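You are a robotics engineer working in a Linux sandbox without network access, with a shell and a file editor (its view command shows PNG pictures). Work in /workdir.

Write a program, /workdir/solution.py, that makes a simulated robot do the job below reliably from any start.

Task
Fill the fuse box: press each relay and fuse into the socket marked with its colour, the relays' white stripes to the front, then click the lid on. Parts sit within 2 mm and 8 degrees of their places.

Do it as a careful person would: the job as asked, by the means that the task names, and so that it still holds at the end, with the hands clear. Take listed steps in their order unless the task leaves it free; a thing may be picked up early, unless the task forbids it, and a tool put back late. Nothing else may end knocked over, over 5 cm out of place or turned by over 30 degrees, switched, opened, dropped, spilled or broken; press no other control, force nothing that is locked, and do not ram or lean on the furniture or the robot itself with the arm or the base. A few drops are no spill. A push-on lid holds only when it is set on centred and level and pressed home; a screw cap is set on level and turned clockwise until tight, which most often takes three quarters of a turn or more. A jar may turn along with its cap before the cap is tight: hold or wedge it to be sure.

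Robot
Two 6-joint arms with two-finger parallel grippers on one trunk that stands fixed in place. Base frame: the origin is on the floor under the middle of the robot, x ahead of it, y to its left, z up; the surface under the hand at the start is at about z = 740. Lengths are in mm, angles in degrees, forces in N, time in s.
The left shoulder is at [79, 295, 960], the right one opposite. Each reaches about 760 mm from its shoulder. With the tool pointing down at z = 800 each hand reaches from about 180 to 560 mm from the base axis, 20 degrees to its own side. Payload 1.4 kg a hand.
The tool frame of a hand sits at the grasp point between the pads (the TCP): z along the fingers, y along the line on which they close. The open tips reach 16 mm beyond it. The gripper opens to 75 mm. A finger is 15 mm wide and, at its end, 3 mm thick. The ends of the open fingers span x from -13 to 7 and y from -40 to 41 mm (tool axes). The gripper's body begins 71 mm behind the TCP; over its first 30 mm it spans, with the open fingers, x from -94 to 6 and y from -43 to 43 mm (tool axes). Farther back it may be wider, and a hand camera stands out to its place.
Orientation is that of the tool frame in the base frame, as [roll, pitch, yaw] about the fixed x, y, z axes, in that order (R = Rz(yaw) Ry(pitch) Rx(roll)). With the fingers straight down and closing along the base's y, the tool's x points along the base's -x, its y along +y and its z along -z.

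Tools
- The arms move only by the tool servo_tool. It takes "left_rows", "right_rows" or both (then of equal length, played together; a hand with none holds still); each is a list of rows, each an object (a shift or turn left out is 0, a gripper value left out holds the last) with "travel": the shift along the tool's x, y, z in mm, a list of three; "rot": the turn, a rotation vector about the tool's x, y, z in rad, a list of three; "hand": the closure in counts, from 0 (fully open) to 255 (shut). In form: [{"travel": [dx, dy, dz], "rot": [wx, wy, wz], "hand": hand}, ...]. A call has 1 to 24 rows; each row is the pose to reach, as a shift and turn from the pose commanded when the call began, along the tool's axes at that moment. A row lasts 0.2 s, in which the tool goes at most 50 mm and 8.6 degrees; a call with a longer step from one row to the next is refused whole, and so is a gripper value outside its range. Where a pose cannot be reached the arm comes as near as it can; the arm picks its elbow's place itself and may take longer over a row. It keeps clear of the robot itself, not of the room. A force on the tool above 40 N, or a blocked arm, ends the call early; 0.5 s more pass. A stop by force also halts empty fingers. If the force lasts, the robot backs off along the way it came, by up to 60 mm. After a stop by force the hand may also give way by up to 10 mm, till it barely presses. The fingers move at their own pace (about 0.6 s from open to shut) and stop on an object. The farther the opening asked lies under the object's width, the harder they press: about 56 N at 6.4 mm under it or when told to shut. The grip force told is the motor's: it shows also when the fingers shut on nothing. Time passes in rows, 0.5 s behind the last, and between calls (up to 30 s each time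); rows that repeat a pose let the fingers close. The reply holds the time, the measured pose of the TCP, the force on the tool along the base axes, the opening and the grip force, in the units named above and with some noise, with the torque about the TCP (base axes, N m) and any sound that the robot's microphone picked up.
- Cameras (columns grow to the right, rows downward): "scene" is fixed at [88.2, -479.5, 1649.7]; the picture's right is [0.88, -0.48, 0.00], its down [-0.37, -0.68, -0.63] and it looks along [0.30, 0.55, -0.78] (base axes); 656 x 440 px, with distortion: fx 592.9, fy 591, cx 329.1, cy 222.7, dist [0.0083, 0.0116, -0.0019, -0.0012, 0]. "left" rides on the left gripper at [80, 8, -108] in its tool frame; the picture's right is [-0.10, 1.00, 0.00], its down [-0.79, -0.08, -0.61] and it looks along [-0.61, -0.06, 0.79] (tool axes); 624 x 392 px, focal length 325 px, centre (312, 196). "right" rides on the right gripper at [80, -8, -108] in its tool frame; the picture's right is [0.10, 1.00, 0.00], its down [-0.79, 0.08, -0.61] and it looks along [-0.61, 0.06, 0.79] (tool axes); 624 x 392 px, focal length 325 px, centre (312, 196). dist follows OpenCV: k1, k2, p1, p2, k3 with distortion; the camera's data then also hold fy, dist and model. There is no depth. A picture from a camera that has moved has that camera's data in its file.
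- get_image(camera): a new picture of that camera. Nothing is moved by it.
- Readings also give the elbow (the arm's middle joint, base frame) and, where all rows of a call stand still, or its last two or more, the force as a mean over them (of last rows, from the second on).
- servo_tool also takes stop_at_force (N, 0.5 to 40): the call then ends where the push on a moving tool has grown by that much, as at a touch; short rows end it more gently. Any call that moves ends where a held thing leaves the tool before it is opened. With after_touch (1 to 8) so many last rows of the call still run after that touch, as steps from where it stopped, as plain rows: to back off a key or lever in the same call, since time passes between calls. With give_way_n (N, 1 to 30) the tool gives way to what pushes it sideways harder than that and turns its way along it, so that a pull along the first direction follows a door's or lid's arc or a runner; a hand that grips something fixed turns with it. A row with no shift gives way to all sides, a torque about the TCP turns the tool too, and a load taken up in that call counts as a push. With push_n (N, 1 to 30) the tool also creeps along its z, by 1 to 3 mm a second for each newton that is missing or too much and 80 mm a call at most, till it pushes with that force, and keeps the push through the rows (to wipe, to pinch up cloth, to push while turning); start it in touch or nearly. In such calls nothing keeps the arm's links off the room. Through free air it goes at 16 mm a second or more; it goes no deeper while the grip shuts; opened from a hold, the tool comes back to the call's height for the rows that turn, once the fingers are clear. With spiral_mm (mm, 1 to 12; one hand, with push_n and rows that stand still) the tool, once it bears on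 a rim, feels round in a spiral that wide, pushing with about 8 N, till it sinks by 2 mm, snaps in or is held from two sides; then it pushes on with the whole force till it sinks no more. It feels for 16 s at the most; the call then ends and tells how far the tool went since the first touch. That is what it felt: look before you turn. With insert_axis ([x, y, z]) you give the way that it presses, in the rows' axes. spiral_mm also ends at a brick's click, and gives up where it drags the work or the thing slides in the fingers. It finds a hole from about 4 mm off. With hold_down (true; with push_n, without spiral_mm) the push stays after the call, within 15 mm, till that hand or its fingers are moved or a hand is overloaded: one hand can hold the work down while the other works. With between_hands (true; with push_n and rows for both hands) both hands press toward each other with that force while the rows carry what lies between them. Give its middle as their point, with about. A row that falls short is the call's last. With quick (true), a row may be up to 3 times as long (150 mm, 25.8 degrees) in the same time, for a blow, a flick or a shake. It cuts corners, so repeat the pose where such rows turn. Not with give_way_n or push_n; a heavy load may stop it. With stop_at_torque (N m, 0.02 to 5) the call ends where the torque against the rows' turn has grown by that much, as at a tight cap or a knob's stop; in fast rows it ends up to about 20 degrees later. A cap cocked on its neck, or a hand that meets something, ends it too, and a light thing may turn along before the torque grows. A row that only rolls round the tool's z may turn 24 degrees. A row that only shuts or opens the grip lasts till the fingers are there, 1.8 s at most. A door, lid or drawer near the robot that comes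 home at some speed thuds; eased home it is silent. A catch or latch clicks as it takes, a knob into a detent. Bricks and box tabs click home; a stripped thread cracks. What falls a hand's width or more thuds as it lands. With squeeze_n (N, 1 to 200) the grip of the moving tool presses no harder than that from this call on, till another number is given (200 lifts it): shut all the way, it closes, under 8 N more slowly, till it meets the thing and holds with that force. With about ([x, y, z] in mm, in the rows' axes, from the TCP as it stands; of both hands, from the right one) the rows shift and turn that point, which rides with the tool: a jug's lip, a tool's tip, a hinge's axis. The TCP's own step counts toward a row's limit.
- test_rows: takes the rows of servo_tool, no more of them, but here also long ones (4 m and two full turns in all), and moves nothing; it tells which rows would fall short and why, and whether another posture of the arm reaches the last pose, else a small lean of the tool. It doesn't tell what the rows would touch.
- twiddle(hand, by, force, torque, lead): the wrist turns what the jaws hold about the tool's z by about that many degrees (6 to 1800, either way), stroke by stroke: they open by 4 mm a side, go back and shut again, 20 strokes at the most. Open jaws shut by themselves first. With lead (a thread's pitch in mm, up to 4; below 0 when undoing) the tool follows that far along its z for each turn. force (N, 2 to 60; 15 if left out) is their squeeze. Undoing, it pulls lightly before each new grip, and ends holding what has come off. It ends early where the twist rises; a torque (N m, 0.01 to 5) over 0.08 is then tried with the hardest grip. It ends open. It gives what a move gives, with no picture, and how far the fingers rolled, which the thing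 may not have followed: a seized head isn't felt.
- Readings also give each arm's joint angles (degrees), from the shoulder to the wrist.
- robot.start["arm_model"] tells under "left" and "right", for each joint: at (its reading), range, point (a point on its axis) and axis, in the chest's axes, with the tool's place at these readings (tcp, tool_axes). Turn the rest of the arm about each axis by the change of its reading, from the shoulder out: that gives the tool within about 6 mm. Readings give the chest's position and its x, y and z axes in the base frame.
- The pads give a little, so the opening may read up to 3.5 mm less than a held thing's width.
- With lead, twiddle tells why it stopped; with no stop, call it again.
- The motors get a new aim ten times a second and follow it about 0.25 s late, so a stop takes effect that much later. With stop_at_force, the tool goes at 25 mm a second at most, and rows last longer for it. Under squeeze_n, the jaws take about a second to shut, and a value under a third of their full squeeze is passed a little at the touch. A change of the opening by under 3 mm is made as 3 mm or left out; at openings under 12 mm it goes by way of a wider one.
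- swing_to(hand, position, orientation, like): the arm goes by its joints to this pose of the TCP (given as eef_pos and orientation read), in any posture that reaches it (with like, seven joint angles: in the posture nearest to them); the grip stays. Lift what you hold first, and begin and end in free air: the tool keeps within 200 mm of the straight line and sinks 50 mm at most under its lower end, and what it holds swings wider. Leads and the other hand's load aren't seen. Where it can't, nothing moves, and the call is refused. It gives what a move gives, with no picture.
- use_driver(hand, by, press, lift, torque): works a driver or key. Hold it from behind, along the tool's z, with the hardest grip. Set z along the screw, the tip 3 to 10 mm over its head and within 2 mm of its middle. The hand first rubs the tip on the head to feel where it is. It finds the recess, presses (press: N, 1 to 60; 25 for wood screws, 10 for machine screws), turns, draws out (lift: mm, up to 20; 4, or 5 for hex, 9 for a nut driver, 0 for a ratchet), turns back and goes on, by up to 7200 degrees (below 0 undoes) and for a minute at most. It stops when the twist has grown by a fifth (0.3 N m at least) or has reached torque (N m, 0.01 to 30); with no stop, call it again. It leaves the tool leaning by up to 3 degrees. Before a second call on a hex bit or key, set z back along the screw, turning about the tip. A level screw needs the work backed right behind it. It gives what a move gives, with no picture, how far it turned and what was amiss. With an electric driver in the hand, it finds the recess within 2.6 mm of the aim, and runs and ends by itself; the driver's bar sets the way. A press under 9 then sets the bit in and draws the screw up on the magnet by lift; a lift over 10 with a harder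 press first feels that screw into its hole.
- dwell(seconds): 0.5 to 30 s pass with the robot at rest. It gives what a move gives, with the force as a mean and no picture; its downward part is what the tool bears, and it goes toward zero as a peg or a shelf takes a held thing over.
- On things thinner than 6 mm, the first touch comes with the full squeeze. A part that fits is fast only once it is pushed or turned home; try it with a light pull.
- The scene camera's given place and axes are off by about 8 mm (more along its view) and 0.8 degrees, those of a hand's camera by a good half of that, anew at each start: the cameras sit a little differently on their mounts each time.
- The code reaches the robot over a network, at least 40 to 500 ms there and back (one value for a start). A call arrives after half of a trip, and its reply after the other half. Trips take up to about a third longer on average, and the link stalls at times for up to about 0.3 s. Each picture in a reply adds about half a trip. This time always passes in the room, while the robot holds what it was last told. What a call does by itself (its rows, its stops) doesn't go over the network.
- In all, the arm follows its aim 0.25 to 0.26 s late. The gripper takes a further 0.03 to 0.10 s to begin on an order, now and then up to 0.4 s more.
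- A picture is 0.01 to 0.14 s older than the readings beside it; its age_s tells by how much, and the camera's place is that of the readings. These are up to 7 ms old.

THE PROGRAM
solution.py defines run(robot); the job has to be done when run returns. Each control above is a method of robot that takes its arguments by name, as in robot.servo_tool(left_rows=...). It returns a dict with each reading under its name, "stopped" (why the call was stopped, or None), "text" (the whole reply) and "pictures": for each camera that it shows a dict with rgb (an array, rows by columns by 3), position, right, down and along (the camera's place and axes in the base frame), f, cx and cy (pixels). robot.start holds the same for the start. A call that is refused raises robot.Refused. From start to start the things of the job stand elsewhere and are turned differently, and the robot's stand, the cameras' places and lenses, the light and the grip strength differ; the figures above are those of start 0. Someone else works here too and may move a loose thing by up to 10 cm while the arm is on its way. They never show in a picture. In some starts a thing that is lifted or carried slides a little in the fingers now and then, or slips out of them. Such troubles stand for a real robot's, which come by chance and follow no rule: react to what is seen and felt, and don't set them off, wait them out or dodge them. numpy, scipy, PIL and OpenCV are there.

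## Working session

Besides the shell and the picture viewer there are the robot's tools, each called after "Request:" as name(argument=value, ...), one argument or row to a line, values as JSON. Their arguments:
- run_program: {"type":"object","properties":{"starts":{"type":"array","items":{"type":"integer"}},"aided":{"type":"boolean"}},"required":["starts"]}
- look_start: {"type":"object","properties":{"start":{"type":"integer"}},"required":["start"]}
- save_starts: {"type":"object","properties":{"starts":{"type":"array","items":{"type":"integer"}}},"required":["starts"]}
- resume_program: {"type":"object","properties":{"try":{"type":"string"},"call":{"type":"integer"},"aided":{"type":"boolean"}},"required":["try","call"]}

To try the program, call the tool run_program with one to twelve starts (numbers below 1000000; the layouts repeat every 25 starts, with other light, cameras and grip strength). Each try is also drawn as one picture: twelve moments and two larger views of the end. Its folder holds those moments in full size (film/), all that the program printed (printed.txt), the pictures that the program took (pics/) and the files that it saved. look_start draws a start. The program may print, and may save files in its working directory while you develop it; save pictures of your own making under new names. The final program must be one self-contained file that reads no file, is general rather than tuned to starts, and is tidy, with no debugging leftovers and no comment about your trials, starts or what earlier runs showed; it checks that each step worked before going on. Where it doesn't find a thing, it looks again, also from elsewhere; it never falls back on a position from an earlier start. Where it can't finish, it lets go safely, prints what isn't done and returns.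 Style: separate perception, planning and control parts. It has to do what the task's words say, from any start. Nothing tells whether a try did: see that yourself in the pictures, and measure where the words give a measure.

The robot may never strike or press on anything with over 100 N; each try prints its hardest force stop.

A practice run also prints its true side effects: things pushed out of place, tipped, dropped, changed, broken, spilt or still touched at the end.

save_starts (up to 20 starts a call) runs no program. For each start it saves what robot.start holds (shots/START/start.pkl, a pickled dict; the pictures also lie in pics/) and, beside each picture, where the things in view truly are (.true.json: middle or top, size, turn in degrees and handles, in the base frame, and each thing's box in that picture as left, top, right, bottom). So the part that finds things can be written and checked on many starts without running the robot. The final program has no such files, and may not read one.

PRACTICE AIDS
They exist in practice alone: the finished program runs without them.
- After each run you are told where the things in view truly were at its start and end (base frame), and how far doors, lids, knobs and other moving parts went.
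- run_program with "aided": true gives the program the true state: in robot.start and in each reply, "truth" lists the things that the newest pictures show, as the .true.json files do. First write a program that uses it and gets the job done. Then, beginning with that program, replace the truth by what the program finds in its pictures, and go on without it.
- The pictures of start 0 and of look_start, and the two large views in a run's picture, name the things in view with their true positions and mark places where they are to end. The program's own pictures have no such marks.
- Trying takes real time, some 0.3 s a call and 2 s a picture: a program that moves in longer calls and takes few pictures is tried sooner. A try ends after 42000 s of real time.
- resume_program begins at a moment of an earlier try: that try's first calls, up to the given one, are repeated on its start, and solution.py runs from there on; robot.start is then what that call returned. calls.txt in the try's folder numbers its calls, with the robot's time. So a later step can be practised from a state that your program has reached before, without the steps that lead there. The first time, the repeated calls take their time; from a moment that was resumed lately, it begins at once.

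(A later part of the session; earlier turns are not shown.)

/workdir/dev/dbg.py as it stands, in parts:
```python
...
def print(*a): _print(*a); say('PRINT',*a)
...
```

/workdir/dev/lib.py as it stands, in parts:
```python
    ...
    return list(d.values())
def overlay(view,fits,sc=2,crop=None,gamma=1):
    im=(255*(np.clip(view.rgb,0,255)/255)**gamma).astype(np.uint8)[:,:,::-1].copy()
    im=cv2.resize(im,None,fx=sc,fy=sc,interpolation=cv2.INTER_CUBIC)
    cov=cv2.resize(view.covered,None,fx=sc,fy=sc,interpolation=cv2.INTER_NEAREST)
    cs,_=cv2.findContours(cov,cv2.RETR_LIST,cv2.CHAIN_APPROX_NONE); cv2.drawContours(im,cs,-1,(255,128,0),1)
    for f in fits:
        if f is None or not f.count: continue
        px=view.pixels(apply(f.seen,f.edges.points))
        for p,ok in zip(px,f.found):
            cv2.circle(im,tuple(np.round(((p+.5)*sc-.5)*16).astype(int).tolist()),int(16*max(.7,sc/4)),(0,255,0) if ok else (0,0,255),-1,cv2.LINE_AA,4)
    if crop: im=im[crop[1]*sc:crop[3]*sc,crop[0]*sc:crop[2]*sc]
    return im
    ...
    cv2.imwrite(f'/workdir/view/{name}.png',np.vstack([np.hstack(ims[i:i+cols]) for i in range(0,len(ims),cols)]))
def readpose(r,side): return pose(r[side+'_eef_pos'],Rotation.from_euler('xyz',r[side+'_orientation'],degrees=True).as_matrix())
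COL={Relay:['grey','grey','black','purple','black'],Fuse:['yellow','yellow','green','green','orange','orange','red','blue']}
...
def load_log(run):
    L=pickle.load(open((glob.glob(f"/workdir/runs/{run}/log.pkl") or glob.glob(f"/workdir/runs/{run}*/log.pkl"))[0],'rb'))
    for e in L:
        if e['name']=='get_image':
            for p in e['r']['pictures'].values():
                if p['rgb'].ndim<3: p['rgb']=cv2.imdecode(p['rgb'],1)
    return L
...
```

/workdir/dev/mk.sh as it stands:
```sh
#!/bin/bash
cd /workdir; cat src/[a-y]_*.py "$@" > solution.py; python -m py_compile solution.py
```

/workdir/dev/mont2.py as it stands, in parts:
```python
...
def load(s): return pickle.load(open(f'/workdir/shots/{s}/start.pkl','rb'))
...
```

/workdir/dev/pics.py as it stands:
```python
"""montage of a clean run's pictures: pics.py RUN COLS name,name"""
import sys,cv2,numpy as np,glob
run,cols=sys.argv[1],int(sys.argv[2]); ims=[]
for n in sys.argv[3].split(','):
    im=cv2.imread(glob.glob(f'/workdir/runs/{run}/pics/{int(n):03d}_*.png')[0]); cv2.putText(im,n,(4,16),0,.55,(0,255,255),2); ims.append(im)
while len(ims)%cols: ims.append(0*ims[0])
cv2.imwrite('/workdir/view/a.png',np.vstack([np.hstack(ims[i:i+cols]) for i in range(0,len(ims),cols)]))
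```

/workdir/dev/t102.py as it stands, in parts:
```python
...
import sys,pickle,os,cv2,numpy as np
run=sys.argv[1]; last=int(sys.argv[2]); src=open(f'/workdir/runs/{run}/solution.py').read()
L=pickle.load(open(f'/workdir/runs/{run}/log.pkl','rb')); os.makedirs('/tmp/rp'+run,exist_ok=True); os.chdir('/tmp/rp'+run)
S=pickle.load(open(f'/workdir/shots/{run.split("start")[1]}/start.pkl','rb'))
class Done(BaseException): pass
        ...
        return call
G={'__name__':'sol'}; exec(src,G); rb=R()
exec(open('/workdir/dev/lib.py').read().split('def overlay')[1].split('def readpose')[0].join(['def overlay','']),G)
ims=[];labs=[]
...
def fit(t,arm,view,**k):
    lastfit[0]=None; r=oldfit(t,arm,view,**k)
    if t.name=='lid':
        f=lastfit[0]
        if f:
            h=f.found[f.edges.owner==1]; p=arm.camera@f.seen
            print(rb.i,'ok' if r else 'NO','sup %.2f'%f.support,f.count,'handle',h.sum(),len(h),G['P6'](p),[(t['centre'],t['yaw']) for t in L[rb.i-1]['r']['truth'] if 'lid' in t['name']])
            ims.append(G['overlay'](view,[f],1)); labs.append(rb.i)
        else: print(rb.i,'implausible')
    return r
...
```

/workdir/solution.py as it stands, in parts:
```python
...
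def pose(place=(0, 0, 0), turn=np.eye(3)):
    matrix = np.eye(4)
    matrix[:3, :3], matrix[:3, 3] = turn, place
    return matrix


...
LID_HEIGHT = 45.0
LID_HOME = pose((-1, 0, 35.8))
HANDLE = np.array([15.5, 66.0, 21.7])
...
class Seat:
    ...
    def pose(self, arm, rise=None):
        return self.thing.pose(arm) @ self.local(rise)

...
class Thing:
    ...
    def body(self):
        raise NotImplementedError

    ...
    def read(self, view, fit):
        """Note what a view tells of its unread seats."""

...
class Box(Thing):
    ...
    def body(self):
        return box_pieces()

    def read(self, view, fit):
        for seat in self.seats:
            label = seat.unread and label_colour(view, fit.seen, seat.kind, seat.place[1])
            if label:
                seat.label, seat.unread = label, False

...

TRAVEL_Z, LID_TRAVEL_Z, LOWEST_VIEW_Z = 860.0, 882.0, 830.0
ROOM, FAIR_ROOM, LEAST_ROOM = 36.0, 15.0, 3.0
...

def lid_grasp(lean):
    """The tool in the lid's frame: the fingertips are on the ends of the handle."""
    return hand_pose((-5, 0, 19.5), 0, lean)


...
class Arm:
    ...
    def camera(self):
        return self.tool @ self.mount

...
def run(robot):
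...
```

View /workdir/runs/034_start120/film.png

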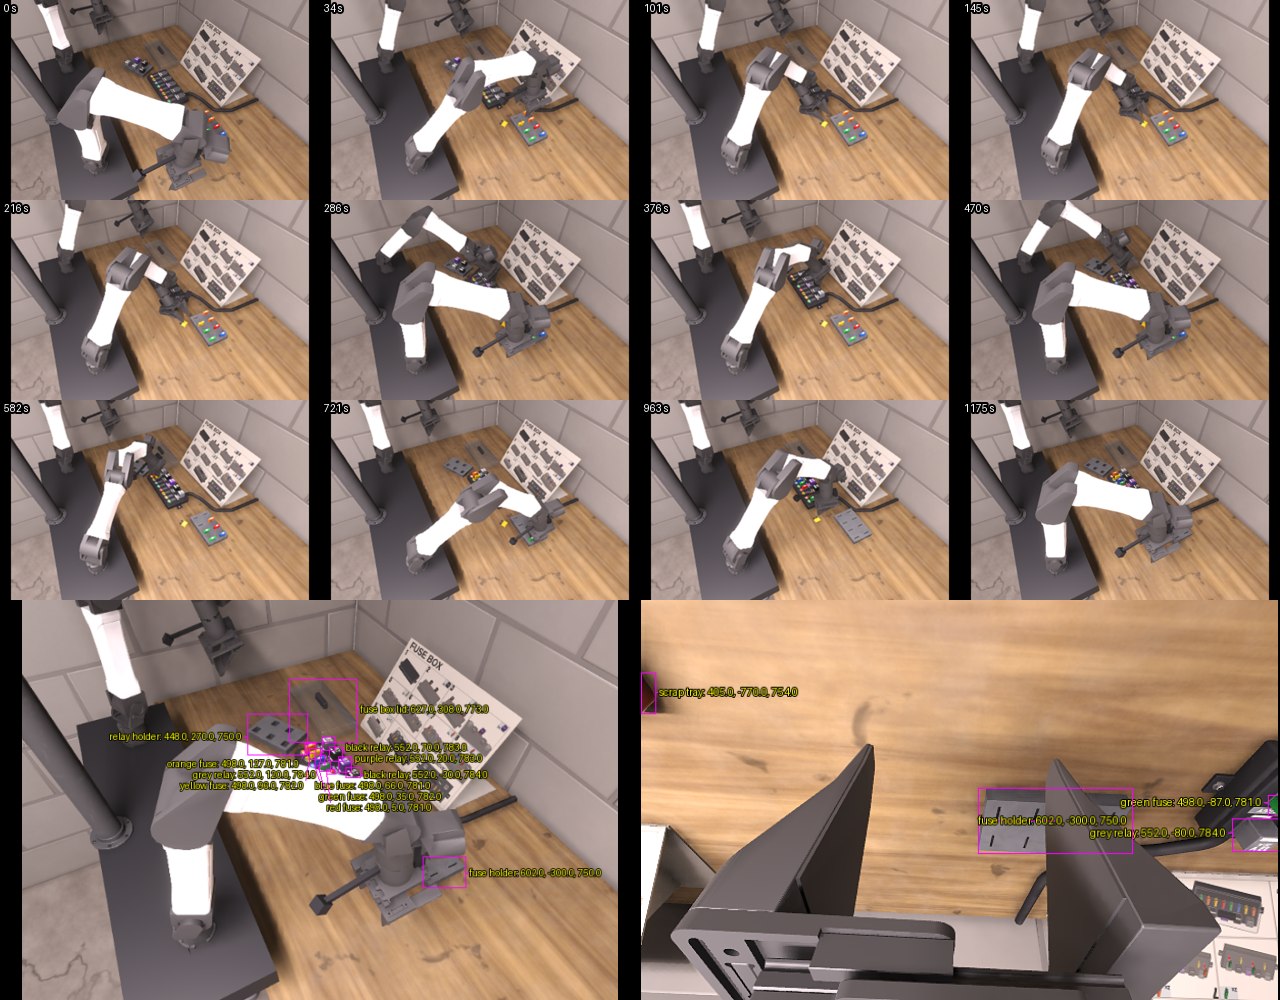

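```bash
cd /workdir && python dev/pics.py 034_start120 3 16,18,20,22,27,29 && grep -h -E "STRAY|REGRASP|took|REPLY|CARRY|PRINT" runs/028_start20/trace.txt | head -14 | cut -c1-220
```

```text
Traceback (most recent call last):
  File "/workdir/dev/pics.py", line 5, in <module>
    im=cv2.imread(glob.glob(f'/workdir/runs/{run}/pics/{int(n):03d}_*.png')[0]); cv2.putText(im,n,(4,16),0,.55,(0,255,255),2); ims.append(im)
                  ~~~~~~~~~~~~~~~~~~~~~~~~~~~~~~~~~~~~~~~~~~~~~~~~~~~~~~~~~^^^
IndexError: list index out of range
```

View /workdir/view/a.png

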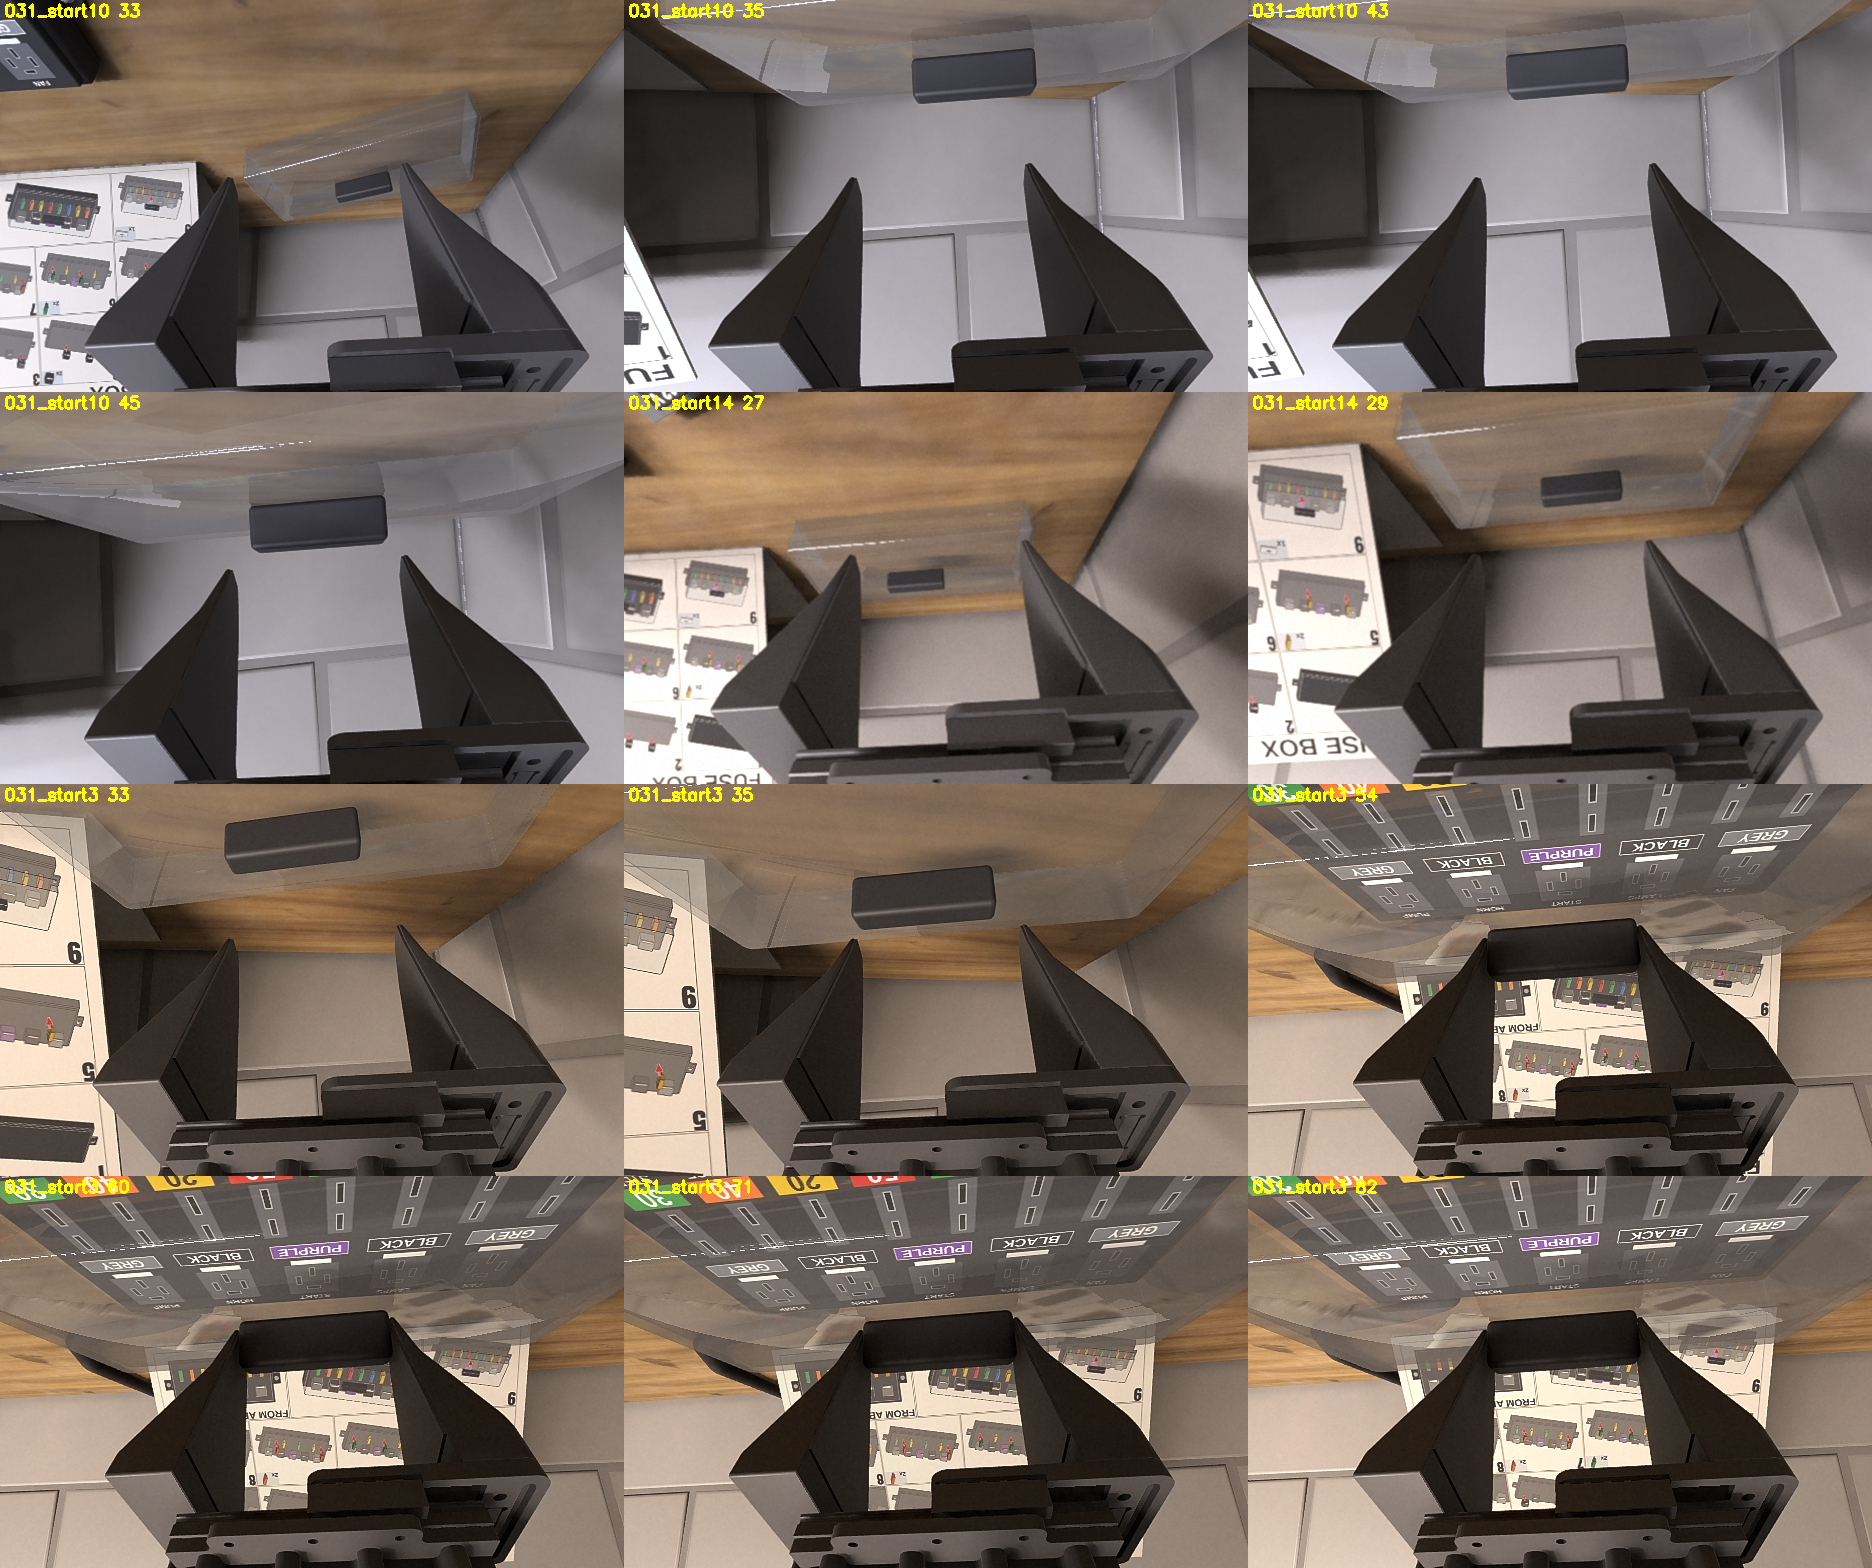

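```bash
cd /workdir && ls runs/034_start120/pics/*.png | xargs -n1 basename | head -22 | tr '\n' ' '; dev/mk.sh dev/dbg.py
```

```text
000_left.png 000_right.png 000_scene.png 002_left.png 006_right.png 010_left.png 013_right.png 015_right.png 018_left.png 020_right.png 023_right.png 026_right.png 028_right.png 035_right.png 037_right.png 041_right.png 043_right.png 050_right.png 052_right.png 056_right.png 058_right.png 064_right.png xargs: basename: terminated by signal 13
```

Request:
save_starts(
  starts=[114,119,120,123],
)

```text
shots/114: start.pkl, pics/000_scene.true.json, pics/000_right.true.json, pics/000_left.true.json
shots/119: start.pkl, pics/000_scene.true.json, pics/000_right.true.json, pics/000_left.true.json
shots/120: start.pkl, pics/000_scene.true.json, pics/000_right.true.json, pics/000_left.true.json
shots/123: start.pkl, pics/000_scene.true.json, pics/000_right.true.json, pics/000_left.true.json
```

Request:
run_program(
  starts=[114,119,120,123],
  aided=true,
)

```text
start 114: the program ran to its end; ended at 523 s after 308 calls; force stops 0; side effects: none; picture: runs/036_start114/film.png
truly, at the start (base frame, mm): grey relay middle [436.0, 167.0, 767.0], turned -70.0 degrees; black relay middle [456.0, 113.0, 767.0], turned -70.0 degrees; purple relay middle [481.0, 214.0, 767.0], turned -70.0 degrees; black relay middle [501.0, 160.0, 767.0], turned -70.0 degrees; grey relay middle [416.0, 222.0, 767.0], turned -70.0 degrees; orange fuse middle [570.0, -321.0, 765.0], turned -112.0 degrees; yellow fuse middle [517.0, -299.0, 765.0], turned -112.0 degrees; blue fuse middle [519.0, -449.0, 765.0], turned -112.0 degrees; green fuse middle [482.0, -385.0, 765.0], turned -112.0 degrees; red fuse middle [536.0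, -406.0, 765.0], turned -112.0 degrees; yellow fuse middle [499.0, -342.0, 765.0], turned -112.0 degrees; orange fuse middle [553.0, -364.0, 765.0], turned -112.0 degrees; green fuse middle [465.0, -427.0, 765.0], turned -112.0 degrees; fuse box lid middle [620.0, 220.0, 773.0], turned -90.0 degrees; relay holder middle [463.0, 177.0, 750.0], turned -70.0 degrees; fuse holder middle [518.0, -374.0, 750.0], turned -112.0 degrees
truly, at the end (base frame, mm): grey relay middle [552.0, -180.0, 784.0], turned -90.0 degrees; black relay middle [552.0, -130.0, 784.0], turned -90.0 degrees; purple relay middle [552.0, -80.0, 783.0], turned -90.0 degrees; black relay middle [552.0, -30.0, 784.0], turned -90.0 degrees; grey relay middle [552.0, 20.0, 784.0], turned -90.0 degrees; orange fuse middle [498.0, 27.0, 781.0], turned -90.0 degrees; yellow fuse middle [498.0, -4.0, 781.0], turned -90.0 degrees; blue fuse middle [498.0, -34.0, 781.0], turned -90.0 degrees; green fuse middle [498.0, -65.0, 781.0], turned -90.0 degrees; red fuse middle [498.0, -95.0, 781.0], turned -90.0 degrees; yellow fuse middle [498.0, -126.0, 781.0], turned -90.0 degrees; orange fuse middle [498.0, -156.0, 781.0], turned -90.0 degrees; green fuse middle [498.0, -187.0, 781.0], turned -90.0 degrees; fuse box lid middle [520.0, -80.0, 801.0], turned -90.0 degrees; fuse holder middle [518.0, -374.0, 750.0], turned -112.0 degrees; relay holder middle [463.0, 177.0, 750.0], turned -70.0 degrees
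All relays and fuses are in and the lid is on.

start 119: the program ran to its end; ended at 1248 s after 538 calls; force stops 0; side effects: none; picture: runs/036_start119/film.png
truly, at the start (base frame, mm): grey relay middle [418.0, 339.0, 767.0], turned -94.0 degrees; black relay middle [414.0, 281.0, 767.0], turned -94.0 degrees; purple relay middle [478.0, 364.0, 767.0], turned -94.0 degrees; black relay middle [474.0, 307.0, 767.0], turned -94.0 degrees; grey relay middle [422.0, 397.0, 767.0], turned -94.0 degrees; orange fuse middle [394.0, -66.0, 765.0], turned -73.0 degrees; yellow fuse middle [339.0, -83.0, 765.0], turned -73.0 degrees; blue fuse middle [434.0, -198.0, 765.0], turned -73.0 degrees; green fuse middle [366.0, -171.0, 765.0], turned -73.0 degrees; red fuse middle [421.0, -154.0, 765.0], turned -73.0 degrees; yellow fuse middle [352.0, -127.0, 765.0], turned -73.0 degrees; orange fuse middle [408.0, -110.0, 765.0], turned -73.0 degrees; green fuse middle [379.0, -215.0, 765.0], turned -73.0 degrees; fuse box lid middle [610.0, 395.0, 773.0], turned -80.0 degrees; relay holder middle [447.0, 337.0, 750.0], turned -94.0 degrees; fuse holder middle [387.0, -140.0, 750.0], turned -73.0 degrees
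truly, at the end (base frame, mm): grey relay middle [552.0, 170.0, 783.0], turned -90.0 degrees; black relay middle [552.0, 20.0, 784.0], turned -90.0 degrees; purple relay middle [552.0, 70.0, 784.0], turned -90.0 degrees; black relay middle [552.0, 120.0, 783.0], turned -90.0 degrees; grey relay middle [552.0, -30.0, 784.0], turned -90.0 degrees; orange fuse middle [498.0, 177.0, 781.0], turned -90.0 degrees; yellow fuse middle [498.0, 24.0, 781.0], turned -90.0 degrees; blue fuse middle [498.0, 116.0, 781.0], turned -90.0 degrees; green fuse middle [498.0, 85.0, 781.0], turned -90.0 degrees; red fuse middle [498.0, 55.0, 781.0], turned -90.0 degrees; yellow fuse middle [498.0, 146.0, 781.0], turned -90.0 degrees; orange fuse middle [498.0, -6.0, 781.0], turned -90.0 degrees; green fuse middle [498.0, -37.0, 781.0], turned -90.0 degrees; fuse box lid middle [603.0, 390.0, 773.0], turned -90.0 degrees; relay holder middle [447.0, 337.0, 750.0], turned -94.0 degrees; fuse holder middle [387.0, -141.0, 750.0], turned -73.0 degrees
Setback: the lid slipped out of the fingers.
Setback: the fuse box doesn't show.
Setback: the fuse box doesn't show.
Setback: the lid slipped out of the fingers.
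Setback: the fuse box doesn't show.
Setback: the fuse box doesn't show.
Setback: the fuse box doesn't show.
Setback: the fuse box doesn't show.
Setback: the fuse box doesn't show.
Setback: the fuse box doesn't show.
Setback: the fuse box doesn't show.
Setback: the fuse box doesn't show.
Not done: the lid isn't on.

start 120: the program ran to its end; ended at 780 s after 424 calls; force stops 0; side effects: none; picture: runs/036_start120/film.png
truly, at the start (base frame, mm): grey relay middle [423.0, 257.0, 767.0], turned -62.0 degrees; black relay middle [450.0, 205.0, 767.0], turned -62.0 degrees; purple relay middle [461.0, 309.0, 767.0], turned -62.0 degrees; black relay middle [487.0, 258.0, 767.0], turned -62.0 degrees; grey relay middle [396.0, 308.0, 767.0], turned -62.0 degrees; orange fuse middle [607.0, -234.0, 765.0], turned -92.0 degrees; blue fuse middle [603.0, -372.0, 765.0], turned -92.0 degrees; green fuse middle [546.0, -325.0, 765.0], turned -92.0 degrees; red fuse middle [604.0, -326.0, 765.0], turned -92.0 degrees; orange fuse middle [606.0, -280.0, 765.0], turned -92.0 degrees; green fuse middle [545.0, -370.0, 765.0], turned -92.0 degrees; fuse box lid middle [627.0, 308.0, 773.0], turned -91.0 degrees; relay holder middle [448.0, 270.0, 750.0], turned -62.0 degrees; scrap tray middle [405.0, -770.0, 754.0], turned -90.0 degrees; fuse holder middle [576.0, -302.0, 750.0], turned -92.0 degrees
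truly, at the end (base frame, mm): grey relay middle [552.0, 120.0, 783.0], turned -90.0 degrees; black relay middle [552.0, -30.0, 784.0], turned -90.0 degrees; purple relay middle [552.0, 20.0, 783.0], turned -90.0 degrees; black relay middle [552.0, 70.0, 783.0], turned -90.0 degrees; grey relay middle [552.0, -80.0, 784.0], turned -90.0 degrees; orange fuse middle [498.0, 127.0, 781.0], turned -90.0 degrees; yellow fuse middle [498.0, 96.0, 781.0], turned -90.0 degrees; blue fuse middle [498.0, 66.0, 781.0], turned -90.0 degrees; green fuse middle [498.0, 35.0, 781.0], turned -90.0 degrees; red fuse middle [498.0, 5.0, 781.0], turned -90.0 degrees; yellow fuse middle [498.0, -26.0, 781.0], turned -90.0 degrees; orange fuse middle [498.0, -56.0, 781.0], turned -90.0 degrees; green fuse middle [498.0, -87.0, 781.0], turned -90.0 degrees; fuse box lid middle [520.0, 20.0, 801.0], turned -90.0 degrees; relay holder middle [449.0, 270.0, 750.0], turned -62.0 degrees; fuse holder middle [576.0, -303.0, 750.0], turned -92.0 degrees
Setback: the yellow fuse isn't where it was.
All relays and fuses are in and the lid is on.

start 123: the program ran to its end; ended at 663 s after 339 calls; force stops 0; side effects: none; picture: runs/036_start123/film.png
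truly, at the start (base frame, mm): grey relay middle [429.0, 169.0, 767.0], turned -103.0 degrees; black relay middle [417.0, 112.0, 767.0], turned -103.0 degrees; purple relay middle [492.0, 184.0, 767.0], turned -103.0 degrees; black relay middle [480.0, 128.0, 767.0], turned -103.0 degrees; grey relay middle [442.0, 225.0, 767.0], turned -103.0 degrees; orange fuse middle [371.0, -183.0, 765.0], turned -53.0 degrees; yellow fuse middle [325.0, -218.0, 765.0], turned -53.0 degrees; blue fuse middle [454.0, -293.0, 765.0], turned -53.0 degrees; green fuse middle [380.0, -291.0, 765.0], turned -53.0 degrees; red fuse middle [427.0, -256.0, 765.0], turned -53.0 degrees; yellow fuse middle [353.0, -254.0, 765.0], turned -53.0 degrees; orange fuse middle [399.0, -220.0, 765.0], turned -53.0 degrees; green fuse middle [408.0, -328.0, 765.0], turned -53.0 degrees; fuse box lid middle [620.0, 248.0, 773.0], turned -87.0 degrees; fuse holder middle [390.0, -255.0, 750.0], turned -53.0 degrees; relay holder middle [458.0, 162.0, 750.0], turned -103.0 degrees
truly, at the end (base frame, mm): grey relay middle [552.0, -180.0, 783.0], turned -91.0 degrees; black relay middle [552.0, -130.0, 784.0], turned -90.0 degrees; purple relay middle [553.0, -80.0, 784.0], turned -90.0 degrees; black relay middle [552.0, -30.0, 783.0], turned -91.0 degrees; grey relay middle [552.0, 20.0, 784.0], turned -91.0 degrees; yellow fuse middle [498.0, -126.0, 781.0], turned -90.0 degrees; green fuse middle [498.0, -65.0, 781.0], turned -90.0 degrees; red fuse middle [498.0, -95.0, 781.0], turned -90.0 degrees; orange fuse middle [498.0, -156.0, 781.0], turned -90.0 degrees; green fuse middle [498.0, -187.0, 781.0], turned -90.0 degrees; fuse box lid middle [620.0, 248.0, 773.0], turned -87.0 degrees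; fuse holder middle [390.0, -255.0, 750.0], turned -53.0 degrees; relay holder middle [458.0, 162.0, 750.0], turned -103.0 degrees
Setback: the lid is out of reach.
Setback: the lid is out of reach.
Setback: the lid is out of reach.
Setback: the lid is out of reach.
Setback: the lid is out of reach.
Setback: the lid is out of reach.
Setback: the lid is out of reach.
Setback: the lid is out of reach.
Setback: the lid is out of reach.
Setback: the lid is out of reach.
Setback: the lid is out of reach.
Setback: the lid is out of reach.
Not done: the lid isn't on.
```

```bash
cd /workdir && n=$(grep -n "FOUND lid" runs/036_start119/trace.txt | head -1 | cut -d: -f1); sed -n "$n,+44p" runs/036_start119/trace.txt | sed 's/  */ /g' | cut -c1-170; echo; tail -12 runs/036_start123/trace.txt | sed 's/  */ /g' | cut -c1-170 | head -4; grep "see fuse box left" runs/036_start123/trace.txt | tail -2
```

```text
[320 699s] FOUND lid []
[322 702s] see lid left [609. 387.24 783.15 -0. -0. 10.47] sup 0.84 210 sag [-2.43 1.01]
[324 705s] see lid left [609.72 390.15 783.26 0. 0. 10. ] sup 0.78 192 sag [-1.96 0.75]
[326 710s] took [-1.32 0.14 -1. -0.29 0.13 -0.31] gap 67.5
[329 718s] REPLY ['stopped in row 5 (left hand): the held thing left the tool; the commanded pose is now the measured one']
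[329 718s] PRINT Setback: the lid slipped out of the fingers.
[331 721s] see lid left [611.64 395.66 782.39 0. 0. 11.53] sup 0.89 202 sag [-1.78 0.85]
[331 721s] FOUND lid []
[333 723s] see lid left [612.45 388.81 782.99 0. 0. 12.25] sup 0.83 203 sag [-2.47 1.01]
[335 726s] see lid left [613.38 392.44 783.76 0. 0. 11.88] sup 0.81 196 sag [-2.01 0.71]
[337 731s] took [ 0.44 -0.44 -0.08 -0.35 0.1 -0.38] gap 67.5
[340 737s] held [-0.1 -0.62 -0.62 -0.1 0.23 0.04] sup 0.81 190
[340 737s] see fuse box left [516.34 62.28 777.97 0. 0. 0.03] sup 0.68 683 sag [-1.72 0.89]
[342 744s] held [-0.37 -0.59 -0.52 -0.08 0.25 -0.11] sup 0.71 170
[342 744s] see fuse box left NONE
[343 744s] held [-0.39 -0.54 -0.51 -0.09 0.18 -0.09] sup 0.71 169
[343 744s] see fuse box left NONE
[343 744s] PRINT Setback: the fuse box doesn't show.
[349 767s] see fuse box left [518.66 62.34 777.94 0. 0. -0.79] sup 0.75 705 sag [-1.32 0.35]
[349 767s] FOUND fuse box ['grey', 'black', 'purple', 'black', 'grey', 'orange', 'yellow', 'blue', 'green', 'red', 'yellow', 'orange', 'green']
[351 775s] see lid left [604.32 403.31 782.49 -0. -0. -0.35] sup 0.76 165 sag [-2.06 0.83]
[351 775s] FOUND lid []
[353 778s] see lid left [604.7 405.58 783.38 -0. -0. -0.32] sup 0.85 210 sag [-1.82 0.84]
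[355 781s] see lid left [605.62 405.45 783.07 0. 0. -0.32] sup 0.85 208 sag [-1.95 0.71]
[357 786s] took [-0.28 -0.39 0.58 0.09 0.05 0.21] gap 67.5
[360 792s] held [ 0.49 -0.41 -4.99 0.29 -0.79 0.16] sup 0.79 186
[360 792s] see fuse box left [517.02 62.25 778.65 -0. -0. -0.07] sup 0.65 683 sag [-1.6 0.77]
[362 798s] held [ 0.59 -0.48 -5.09 0.24 -0.85 0.03] sup 0.69 164
[362 798s] see fuse box left NONE
[363 798s] held [ 0.51 -0.46 -5.04 0.26 -0.79 0.07] sup 0.71 167
[363 798s] see fuse box left NONE
[363 798s] PRINT Setback: the fuse box doesn't show.
[369 821s] see fuse box left [517.79 62.8 777.84 0. 0. -0.73] sup 0.72 645 sag [-1.34 0.45]
[369 821s] FOUND fuse box ['grey', 'black', 'purple', 'black', 'grey', 'orange', 'yellow', 'blue', 'green', 'red', 'yellow', 'orange', 'green']
[371 828s] see lid left [604.87 404.19 782.37 -0. -0. -0.35] sup 0.93 206 sag [-1.99 0.79]
[371 828s] FOUND lid []
[373 830s] see lid left [606.04 402.93 783.44 -0. -0. -0.28] sup 0.88 219 sag [-1.89 0.81]
[375 832s] see lid left [606.21 402.74 783.23 0. 0. -0.32] sup 0.83 203 sag [-1.95 0.8 ]
[377 837s] took [ 0.1 0.57 0.92 0.19 -0.06 0.05] gap 67.5
[379 841s] REPLY ['stopped in row 5 (left hand): the held thing left the tool; the commanded pose is now the measured one']
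[379 841s] PRINT Setback: the lid slipped out of the fingers.
[381 844s] see lid left [612.58 388.46 783.92 -0. -0. 1.07] sup 0.88 214 sag [-1.84 0.68]
[381 844s] FOUND lid []
[383 846s] see lid left [611.81 381.33 783.39 -0. -0. 1.62] sup 0.82 204 sag [-2.38 1.08]
[385 849s] see lid left [612.53 384.73 783.33 0. 0. 1.23] sup 0.83 201 sag [-1.93 0.84]

[331 638s] PRINT Setback: the lid is out of reach.
[333 643s] see lid left [626.61 260.45 780.42 -0. -0. 7.56] sup 0.90 211 sag [ 1.3 -1.48]
[333 643s] FOUND lid []
[333 643s] PRINT Setback: the lid is out of reach.
[98 188s]   see fuse box left [530.33 -74.26 775.52  -0.    -0.     3.38] sup 0.91 824 sag [2.17 0.63]
[107 205s]   see fuse box left [531.93 -74.68 777.05   0.     0.     3.98] sup 0.88 578 sag [1.93 0.02]
```

```bash
cd /workdir && cat > dev/rp.py <<'EOF'
"""replay(run,last,patch): run a logged try's own build against its log; patch(G,L,rb) may hook things"""
import sys,pickle,os,cv2,numpy as np
def replay(run,last,patch,src=None):
    src=open(src or f'/workdir/runs/{run}/solution.py').read()
    L=pickle.load(open(f'/workdir/runs/{run}/log.pkl','rb')); os.makedirs('/tmp/rp'+run,exist_ok=True); os.chdir('/tmp/rp'+run)
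    S=pickle.load(open(f'/workdir/shots/{run.split("start")[1]}/start.pkl','rb'))
    class Done(BaseException): pass
    class R:
        start=S; Refused=type('Refused',(Exception,),{}); i=0
        def __getattr__(s,name):
            def call(**kw):
                e=L[s.i]; s.i+=1
                if e['n']>last: raise Done
                assert e['name']==name,(e['n'],name); r=e['r']
                if name=='get_image': r=dict(r,pictures={c:{**p,'rgb':cv2.imdecode(p['rgb'],1)} for c,p in r['pictures'].items()})
                return r
            return call
    G={'__name__':'sol'}; exec(src,G); rb=R()
    exec(open('/workdir/dev/lib.py').read().split('def overlay')[1].split('def readpose')[0].join(['def overlay','']),G)
    patch(G,L,rb)
    try: G['run'](rb)
    except Done: pass
    return G
EOF
cat > dev/t103.py <<'EOF'
from rp import *
ims=[];labs=[]
def patch(G,L,rb):
    oldfit=G['Thing'].fit; oldm=G['Thing'].matches; lastfit=[None]
    def m(t,fit): lastfit[0]=fit; return oldm(t,fit)
    G['Thing'].matches=m
    def fit(t,arm,view,**k):
        lastfit[0]=None; r=oldfit(t,arm,view,**k)
        if t.name=='fuse box' and rb.i>300:
            f=lastfit[0]
            if f:
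                nb=len(t.body()); o=f.edges.owner
                print(rb.i,'ok' if r else 'NO','sup %.2f'%f.support,f.count,'print %.2f of %d'%(f.found[o<nb].mean(),(o<nb).sum()),'parts %.2f of %d'%(f.found[o>=nb].mean(),(o>=nb).sum()),G['P6'](arm.camera@f.seen))
                if rb.i in(340,342,349): ims.append(G['overlay'](view,[f],2,crop=(60,0,560,260),gamma=.8)); labs.append(rb.i)
        return r
    G['Thing'].fit=fit
G=replay('036_start119',364,patch)
G['montage'](ims,1,'a',labs)
EOF
cat > dev/t104.py <<'EOF'
from rp import *
def patch(G,L,rb):
    old=G['Worker'].fetch_lid
    def f(w):
        home=w.box.latest@G['LID_HOME']; np.set_printoptions(precision=1,suppress=True)
        for a in w.arms:
            for name,p in (('lid',w.lid.latest),('home',home),('own home',w.box.pose(a)@G['LID_HOME'])):
                print(a.side,name,G['P6'](p),a.sag,np.array([G['room_at'](a,[p@G['lid_grasp'](l)],G['LID_TRAVEL_Z']) for l in (22,26,30,34,38,42,46)]))
        raise SystemExit
    G['Worker'].fetch_lid=f
replay('036_start123',400,patch)
EOF
cd dev; python t103.py > /tmp/o1 2>&1 & cd /workdir/dev; python t104.py; wait; cat /tmp/o1
```

```text
left lid [632.6 259.1 780.1   0.    0.    7.6] [ 1.1 -2.   0. ] [-90.   17.   37.9  47.7  56.4  64.7  69.4]
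left home [526.8 -76.6 810.1   0.    0.    1.6] [ 1.1 -2.   0. ] [-90.  -90.  -90.  -90.   11.4  36.4  48.2]
left own home [530.9 -74.8 812.8   0.    0.    4. ] [ 1.1 -2.   0. ] [-90.  -90.  -90.  -90.  -90.   26.7  44.8]
right lid [632.6 259.1 780.1   0.    0.    7.6] [ 0.6 -2.7  0. ] [-90. -90. -90. -90. -90. -90. -90.]
right home [526.8 -76.6 810.1   0.    0.    1.6] [ 0.6 -2.7  0. ] [31.7 39.5 46.8 53.9 61.  68.1 67.1]
right own home [526.8 -76.6 810.1   0.    0.    1.6] [ 0.6 -2.7  0. ] [31.7 39.5 46.8 53.9 61.  68.1 67.1]
309 ok sup 0.88 913 print 0.97 of 492 parts 0.80 of 543 [514.09  67.68 779.24  -0.02   0.25  -0.04]
311 ok sup 0.87 771 print 0.94 of 400 parts 0.81 of 488 [513.93  69.82 779.44  -0.07  -0.11   0.26]
313 ok sup 0.88 775 print 0.97 of 382 parts 0.81 of 498 [514.33  68.69 779.6    0.06   0.11   0.03]
318 ok sup 0.84 912 print 0.91 of 519 parts 0.77 of 568 [514.88  68.42 780.36   0.12   0.01   0.03]
Setback: the lid slipped out of the fingers.
340 ok sup 0.68 683 print 0.80 of 319 parts 0.62 of 684 [517.52  63.16 778.17   0.18  -0.24   0.03]
342 NO sup 0.61 850 print 0.71 of 493 parts 0.55 of 910 [516.89  62.57 778.49  -0.14   0.29   0.11]
343 NO sup 0.62 868 print 0.73 of 493 parts 0.56 of 910 [516.92  62.42 778.38  -0.14   0.27   0.1 ]
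Setback: the fuse box doesn't show.
349 ok sup 0.75 705 print 0.86 of 452 parts 0.65 of 486 [514.53  61.9  777.29  -0.07   0.66  -0.8 ]
360 ok sup 0.65 683 print 0.74 of 327 parts 0.61 of 719 [519.49  62.39 779.07   0.03  -0.5   -0.07]
362 NO sup 0.61 757 print 0.69 of 393 parts 0.57 of 844 [517.62  63.21 778.11  -0.08  -0.02   0.11]
363 NO sup 0.61 755 print 0.69 of 393 parts 0.57 of 848 [517.67  63.02 778.41  -0.1   -0.06   0.09]
Setback: the fuse box doesn't show.
```

View /workdir/view/a.png

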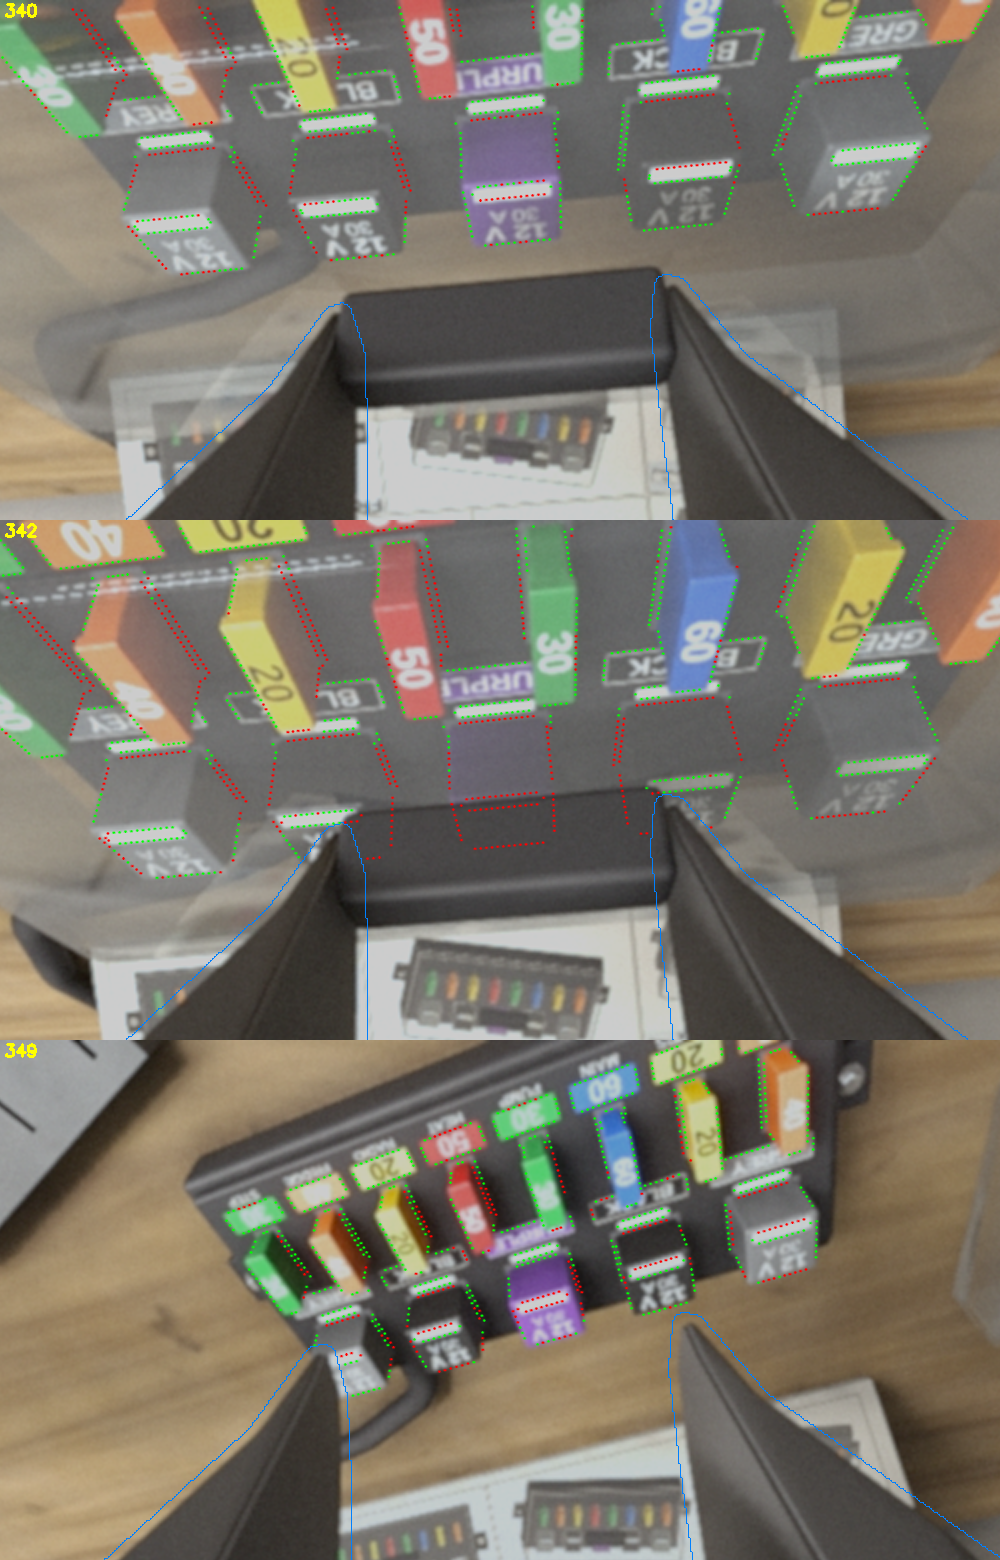

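```bash
cd /workdir && cat runs/034_start120/pics/028_right.json | head -c 700; echo; cat > dev/pics.py <<'EOF'
"""montage of a clean run's pictures by call number: pics.py RUN COLS n,n [scale]"""
import sys,cv2,numpy as np,glob
run,cols=sys.argv[1],int(sys.argv[2]); ims=[]; sc=float(sys.argv[4]) if len(sys.argv)>4 else 1
calls=[int(l.split()[0]) for l in open(f'/workdir/runs/{run}/calls.txt') if 'get_image' in l]
files=sorted(glob.glob(f'/workdir/runs/{run}/pics/*.png'),key=lambda f:int(f.split('/')[-1].split('_')[0]))[3:]
for n in map(int,sys.argv[3].split(',')):
    i=max(i for i,c in enumerate(calls) if c<=n)
    im=cv2.resize(cv2.imread(files[i]),None,fx=sc,fy=sc,interpolation=cv2.INTER_AREA); cv2.putText(im,f'{calls[i]} '+files[i].split('/')[-1],(4,16),0,.5,(0,255,255),2); ims.append(im)
while len(ims)%cols: ims.append(0*ims[0])
cv2.imwrite('/workdir/view/a.png',np.vstack([np.hstack(ims[i:i+cols]) for i in range(0,len(ims),cols)]))
EOF
python dev/pics.py 034_start120 2 18,20,22,34; grep -E "STRAY|REGRASP|took|REPLY|CARRY|PRINT|see yellow" runs/036_start120/trace.txt | head -22 | sed 's/  */ /g' | cut -c1-200; python - <<'EOF'
import json,glob,numpy as np
for n in ('026','028','035','037','041','043'):
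    j=json.load(open(glob.glob(f'/workdir/runs/034_start120/pics/{n}_*.json')[0])); j=j.get('camera',j) if isinstance(j.get('camera'),dict) else j
    print(n,{k:np.round(v,2).tolist() for k,v in j.items() if k in('position','along','right')})
EOF
```

```text
{"position": [476.1, -215.3, 924.2], "right": [-0.8218, -0.5697, -0.0072], "down": [-0.5697, 0.8214, 0.0279], "along": [-0.0099, 0.0271, -0.9996], "f": 325.2, "cx": 312.0, "cy": 196.0, "age_s": 0.119}
[18 38s] STRAY yellow fuse (array([ 474.27, -234.67, 748.13, 0. , 0. , 29.85]), 'pins', array([-0.5 , 0.87, -0. ])) [([483.0, -224.0, 744.0], 29.0, 90)]
[18 38s] REGRASP ('right', 30.0, 'yaw 120 lean -37', '->', (array([ 370. , -161. , 744.5]), array([-0., -1., -0.]), 'yaw -90 lean -37'), np.float64(-5.345483928665459))
[21 59s] see yellow fuse right [ 475.38 -230.16 748.43 0. 0. 30.14] sup 0.86 66 sag [-1.29 3.87]
[23 61s] see yellow fuse right NONE
[23 61s] PRINT Setback: the yellow fuse isn't where it was.
[28 71s] STRAY yellow fuse (array([ 506.44, -189.78, 747.58, 0. , 0. , 30.81]), 'pins', array([-0.51, 0.86, -0. ])) [([514.0, -183.0, 744.0], -61.0, 90)]
[28 71s] REGRASP ('right', 30.0, 'yaw 121 lean -22', '->', (array([ 370. , -161. , 744.5]), array([-0., -1., -0.]), 'yaw -90 lean -22'), np.float64(-5.345483928665459))
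[30 90s] see yellow fuse right [ 507.84 -188.11 746.41 0. 0. 32.06] sup 0.85 62 sag [-1.23 3.64]
[32 92s] see yellow fuse right [ 508.2 -187.4 740.03 -0. -0. 31.84] sup 0.78 65 sag [-1.03 3.45]
[34 95s] took [-6.16 -5.4 0.22 0.12 -0.11 -1.05] gap 28.2
[44 120s] STRAY yellow fuse (array([ 369.67, -147.54, 747.66, 0. , 0. , 179.4 ]), 'pins', array([-0.01, -1. , -0. ])) [([381.0, -154.0, 744.0], 87.0, 90)]
[44 120s] REGRASP ('left', 30.0, 'yaw -91 lean 45', '->', 'fuse place 4 of the fuse box', np.float64(6.654516071334541))
[47 143s] see yellow fuse left [ 379.32 -165.21 743.96 0. -0. -179.66] sup 0.69 40 sag [-2.64 -0.87]
[49 145s] see yellow fuse left [ 377.94 -165.79 744.42 -0. 0. 179.94] sup 0.78 42 sag [-2.64 -0.87]
[51 149s] took [-0.74 -1.33 0.25 -0.32 -0.1 -0.29] gap 28.8
[68 180s] CARRY left yellow from fuse box (-22.55, 15.24) to fuse place 2 of the fuse box lean 24 room 39
[74 190s] took [-0.38 -0.24 1.76 -0.05 0.1 0.06] gap 8.0
[82 204s] REPLY ['heard: snap']
[86 208s] CARRY left grey from relay holder (-29, 58) to relay place 3 of the fuse box lean 32 room 38
[92 217s] took [-1.45 0.05 -1.57 0.11 0.06 -0.32] gap 27.0
[102 234s] CARRY right grey from fuse box (31.5, 0.0) to relay place 5 of the fuse box lean 32 room 40
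[109 247s] took [-1.08 -0.03 -2.43 0.15 0.48 -0.09] gap 27.2
026 {'position': [474.6, -221.6, 956.8], 'right': [-0.83, -0.56, -0.01], 'along': [-0.01, 0.03, -1.0]}
028 {'position': [476.1, -215.3, 924.2], 'right': [-0.82, -0.57, -0.01], 'along': [-0.01, 0.03, -1.0]}
035 {'position': [365.1, -223.4, 1012.8], 'right': [-0.11, 0.99, 0.02], 'along': [0.65, 0.09, -0.75]}
037 {'position': [405.6, -227.9, 931.5], 'right': [-0.1, 1.0, 0.02], 'along': [0.66, 0.08, -0.75]}
041 {'position': [476.7, -221.9, 954.1], 'right': [-0.83, -0.56, -0.01], 'along': [-0.01, 0.03, -1.0]}
043 {'position': [477.0, -217.0, 920.9], 'right': [-0.82, -0.57, -0.0], 'along': [-0.01, 0.03, -1.0]}
```

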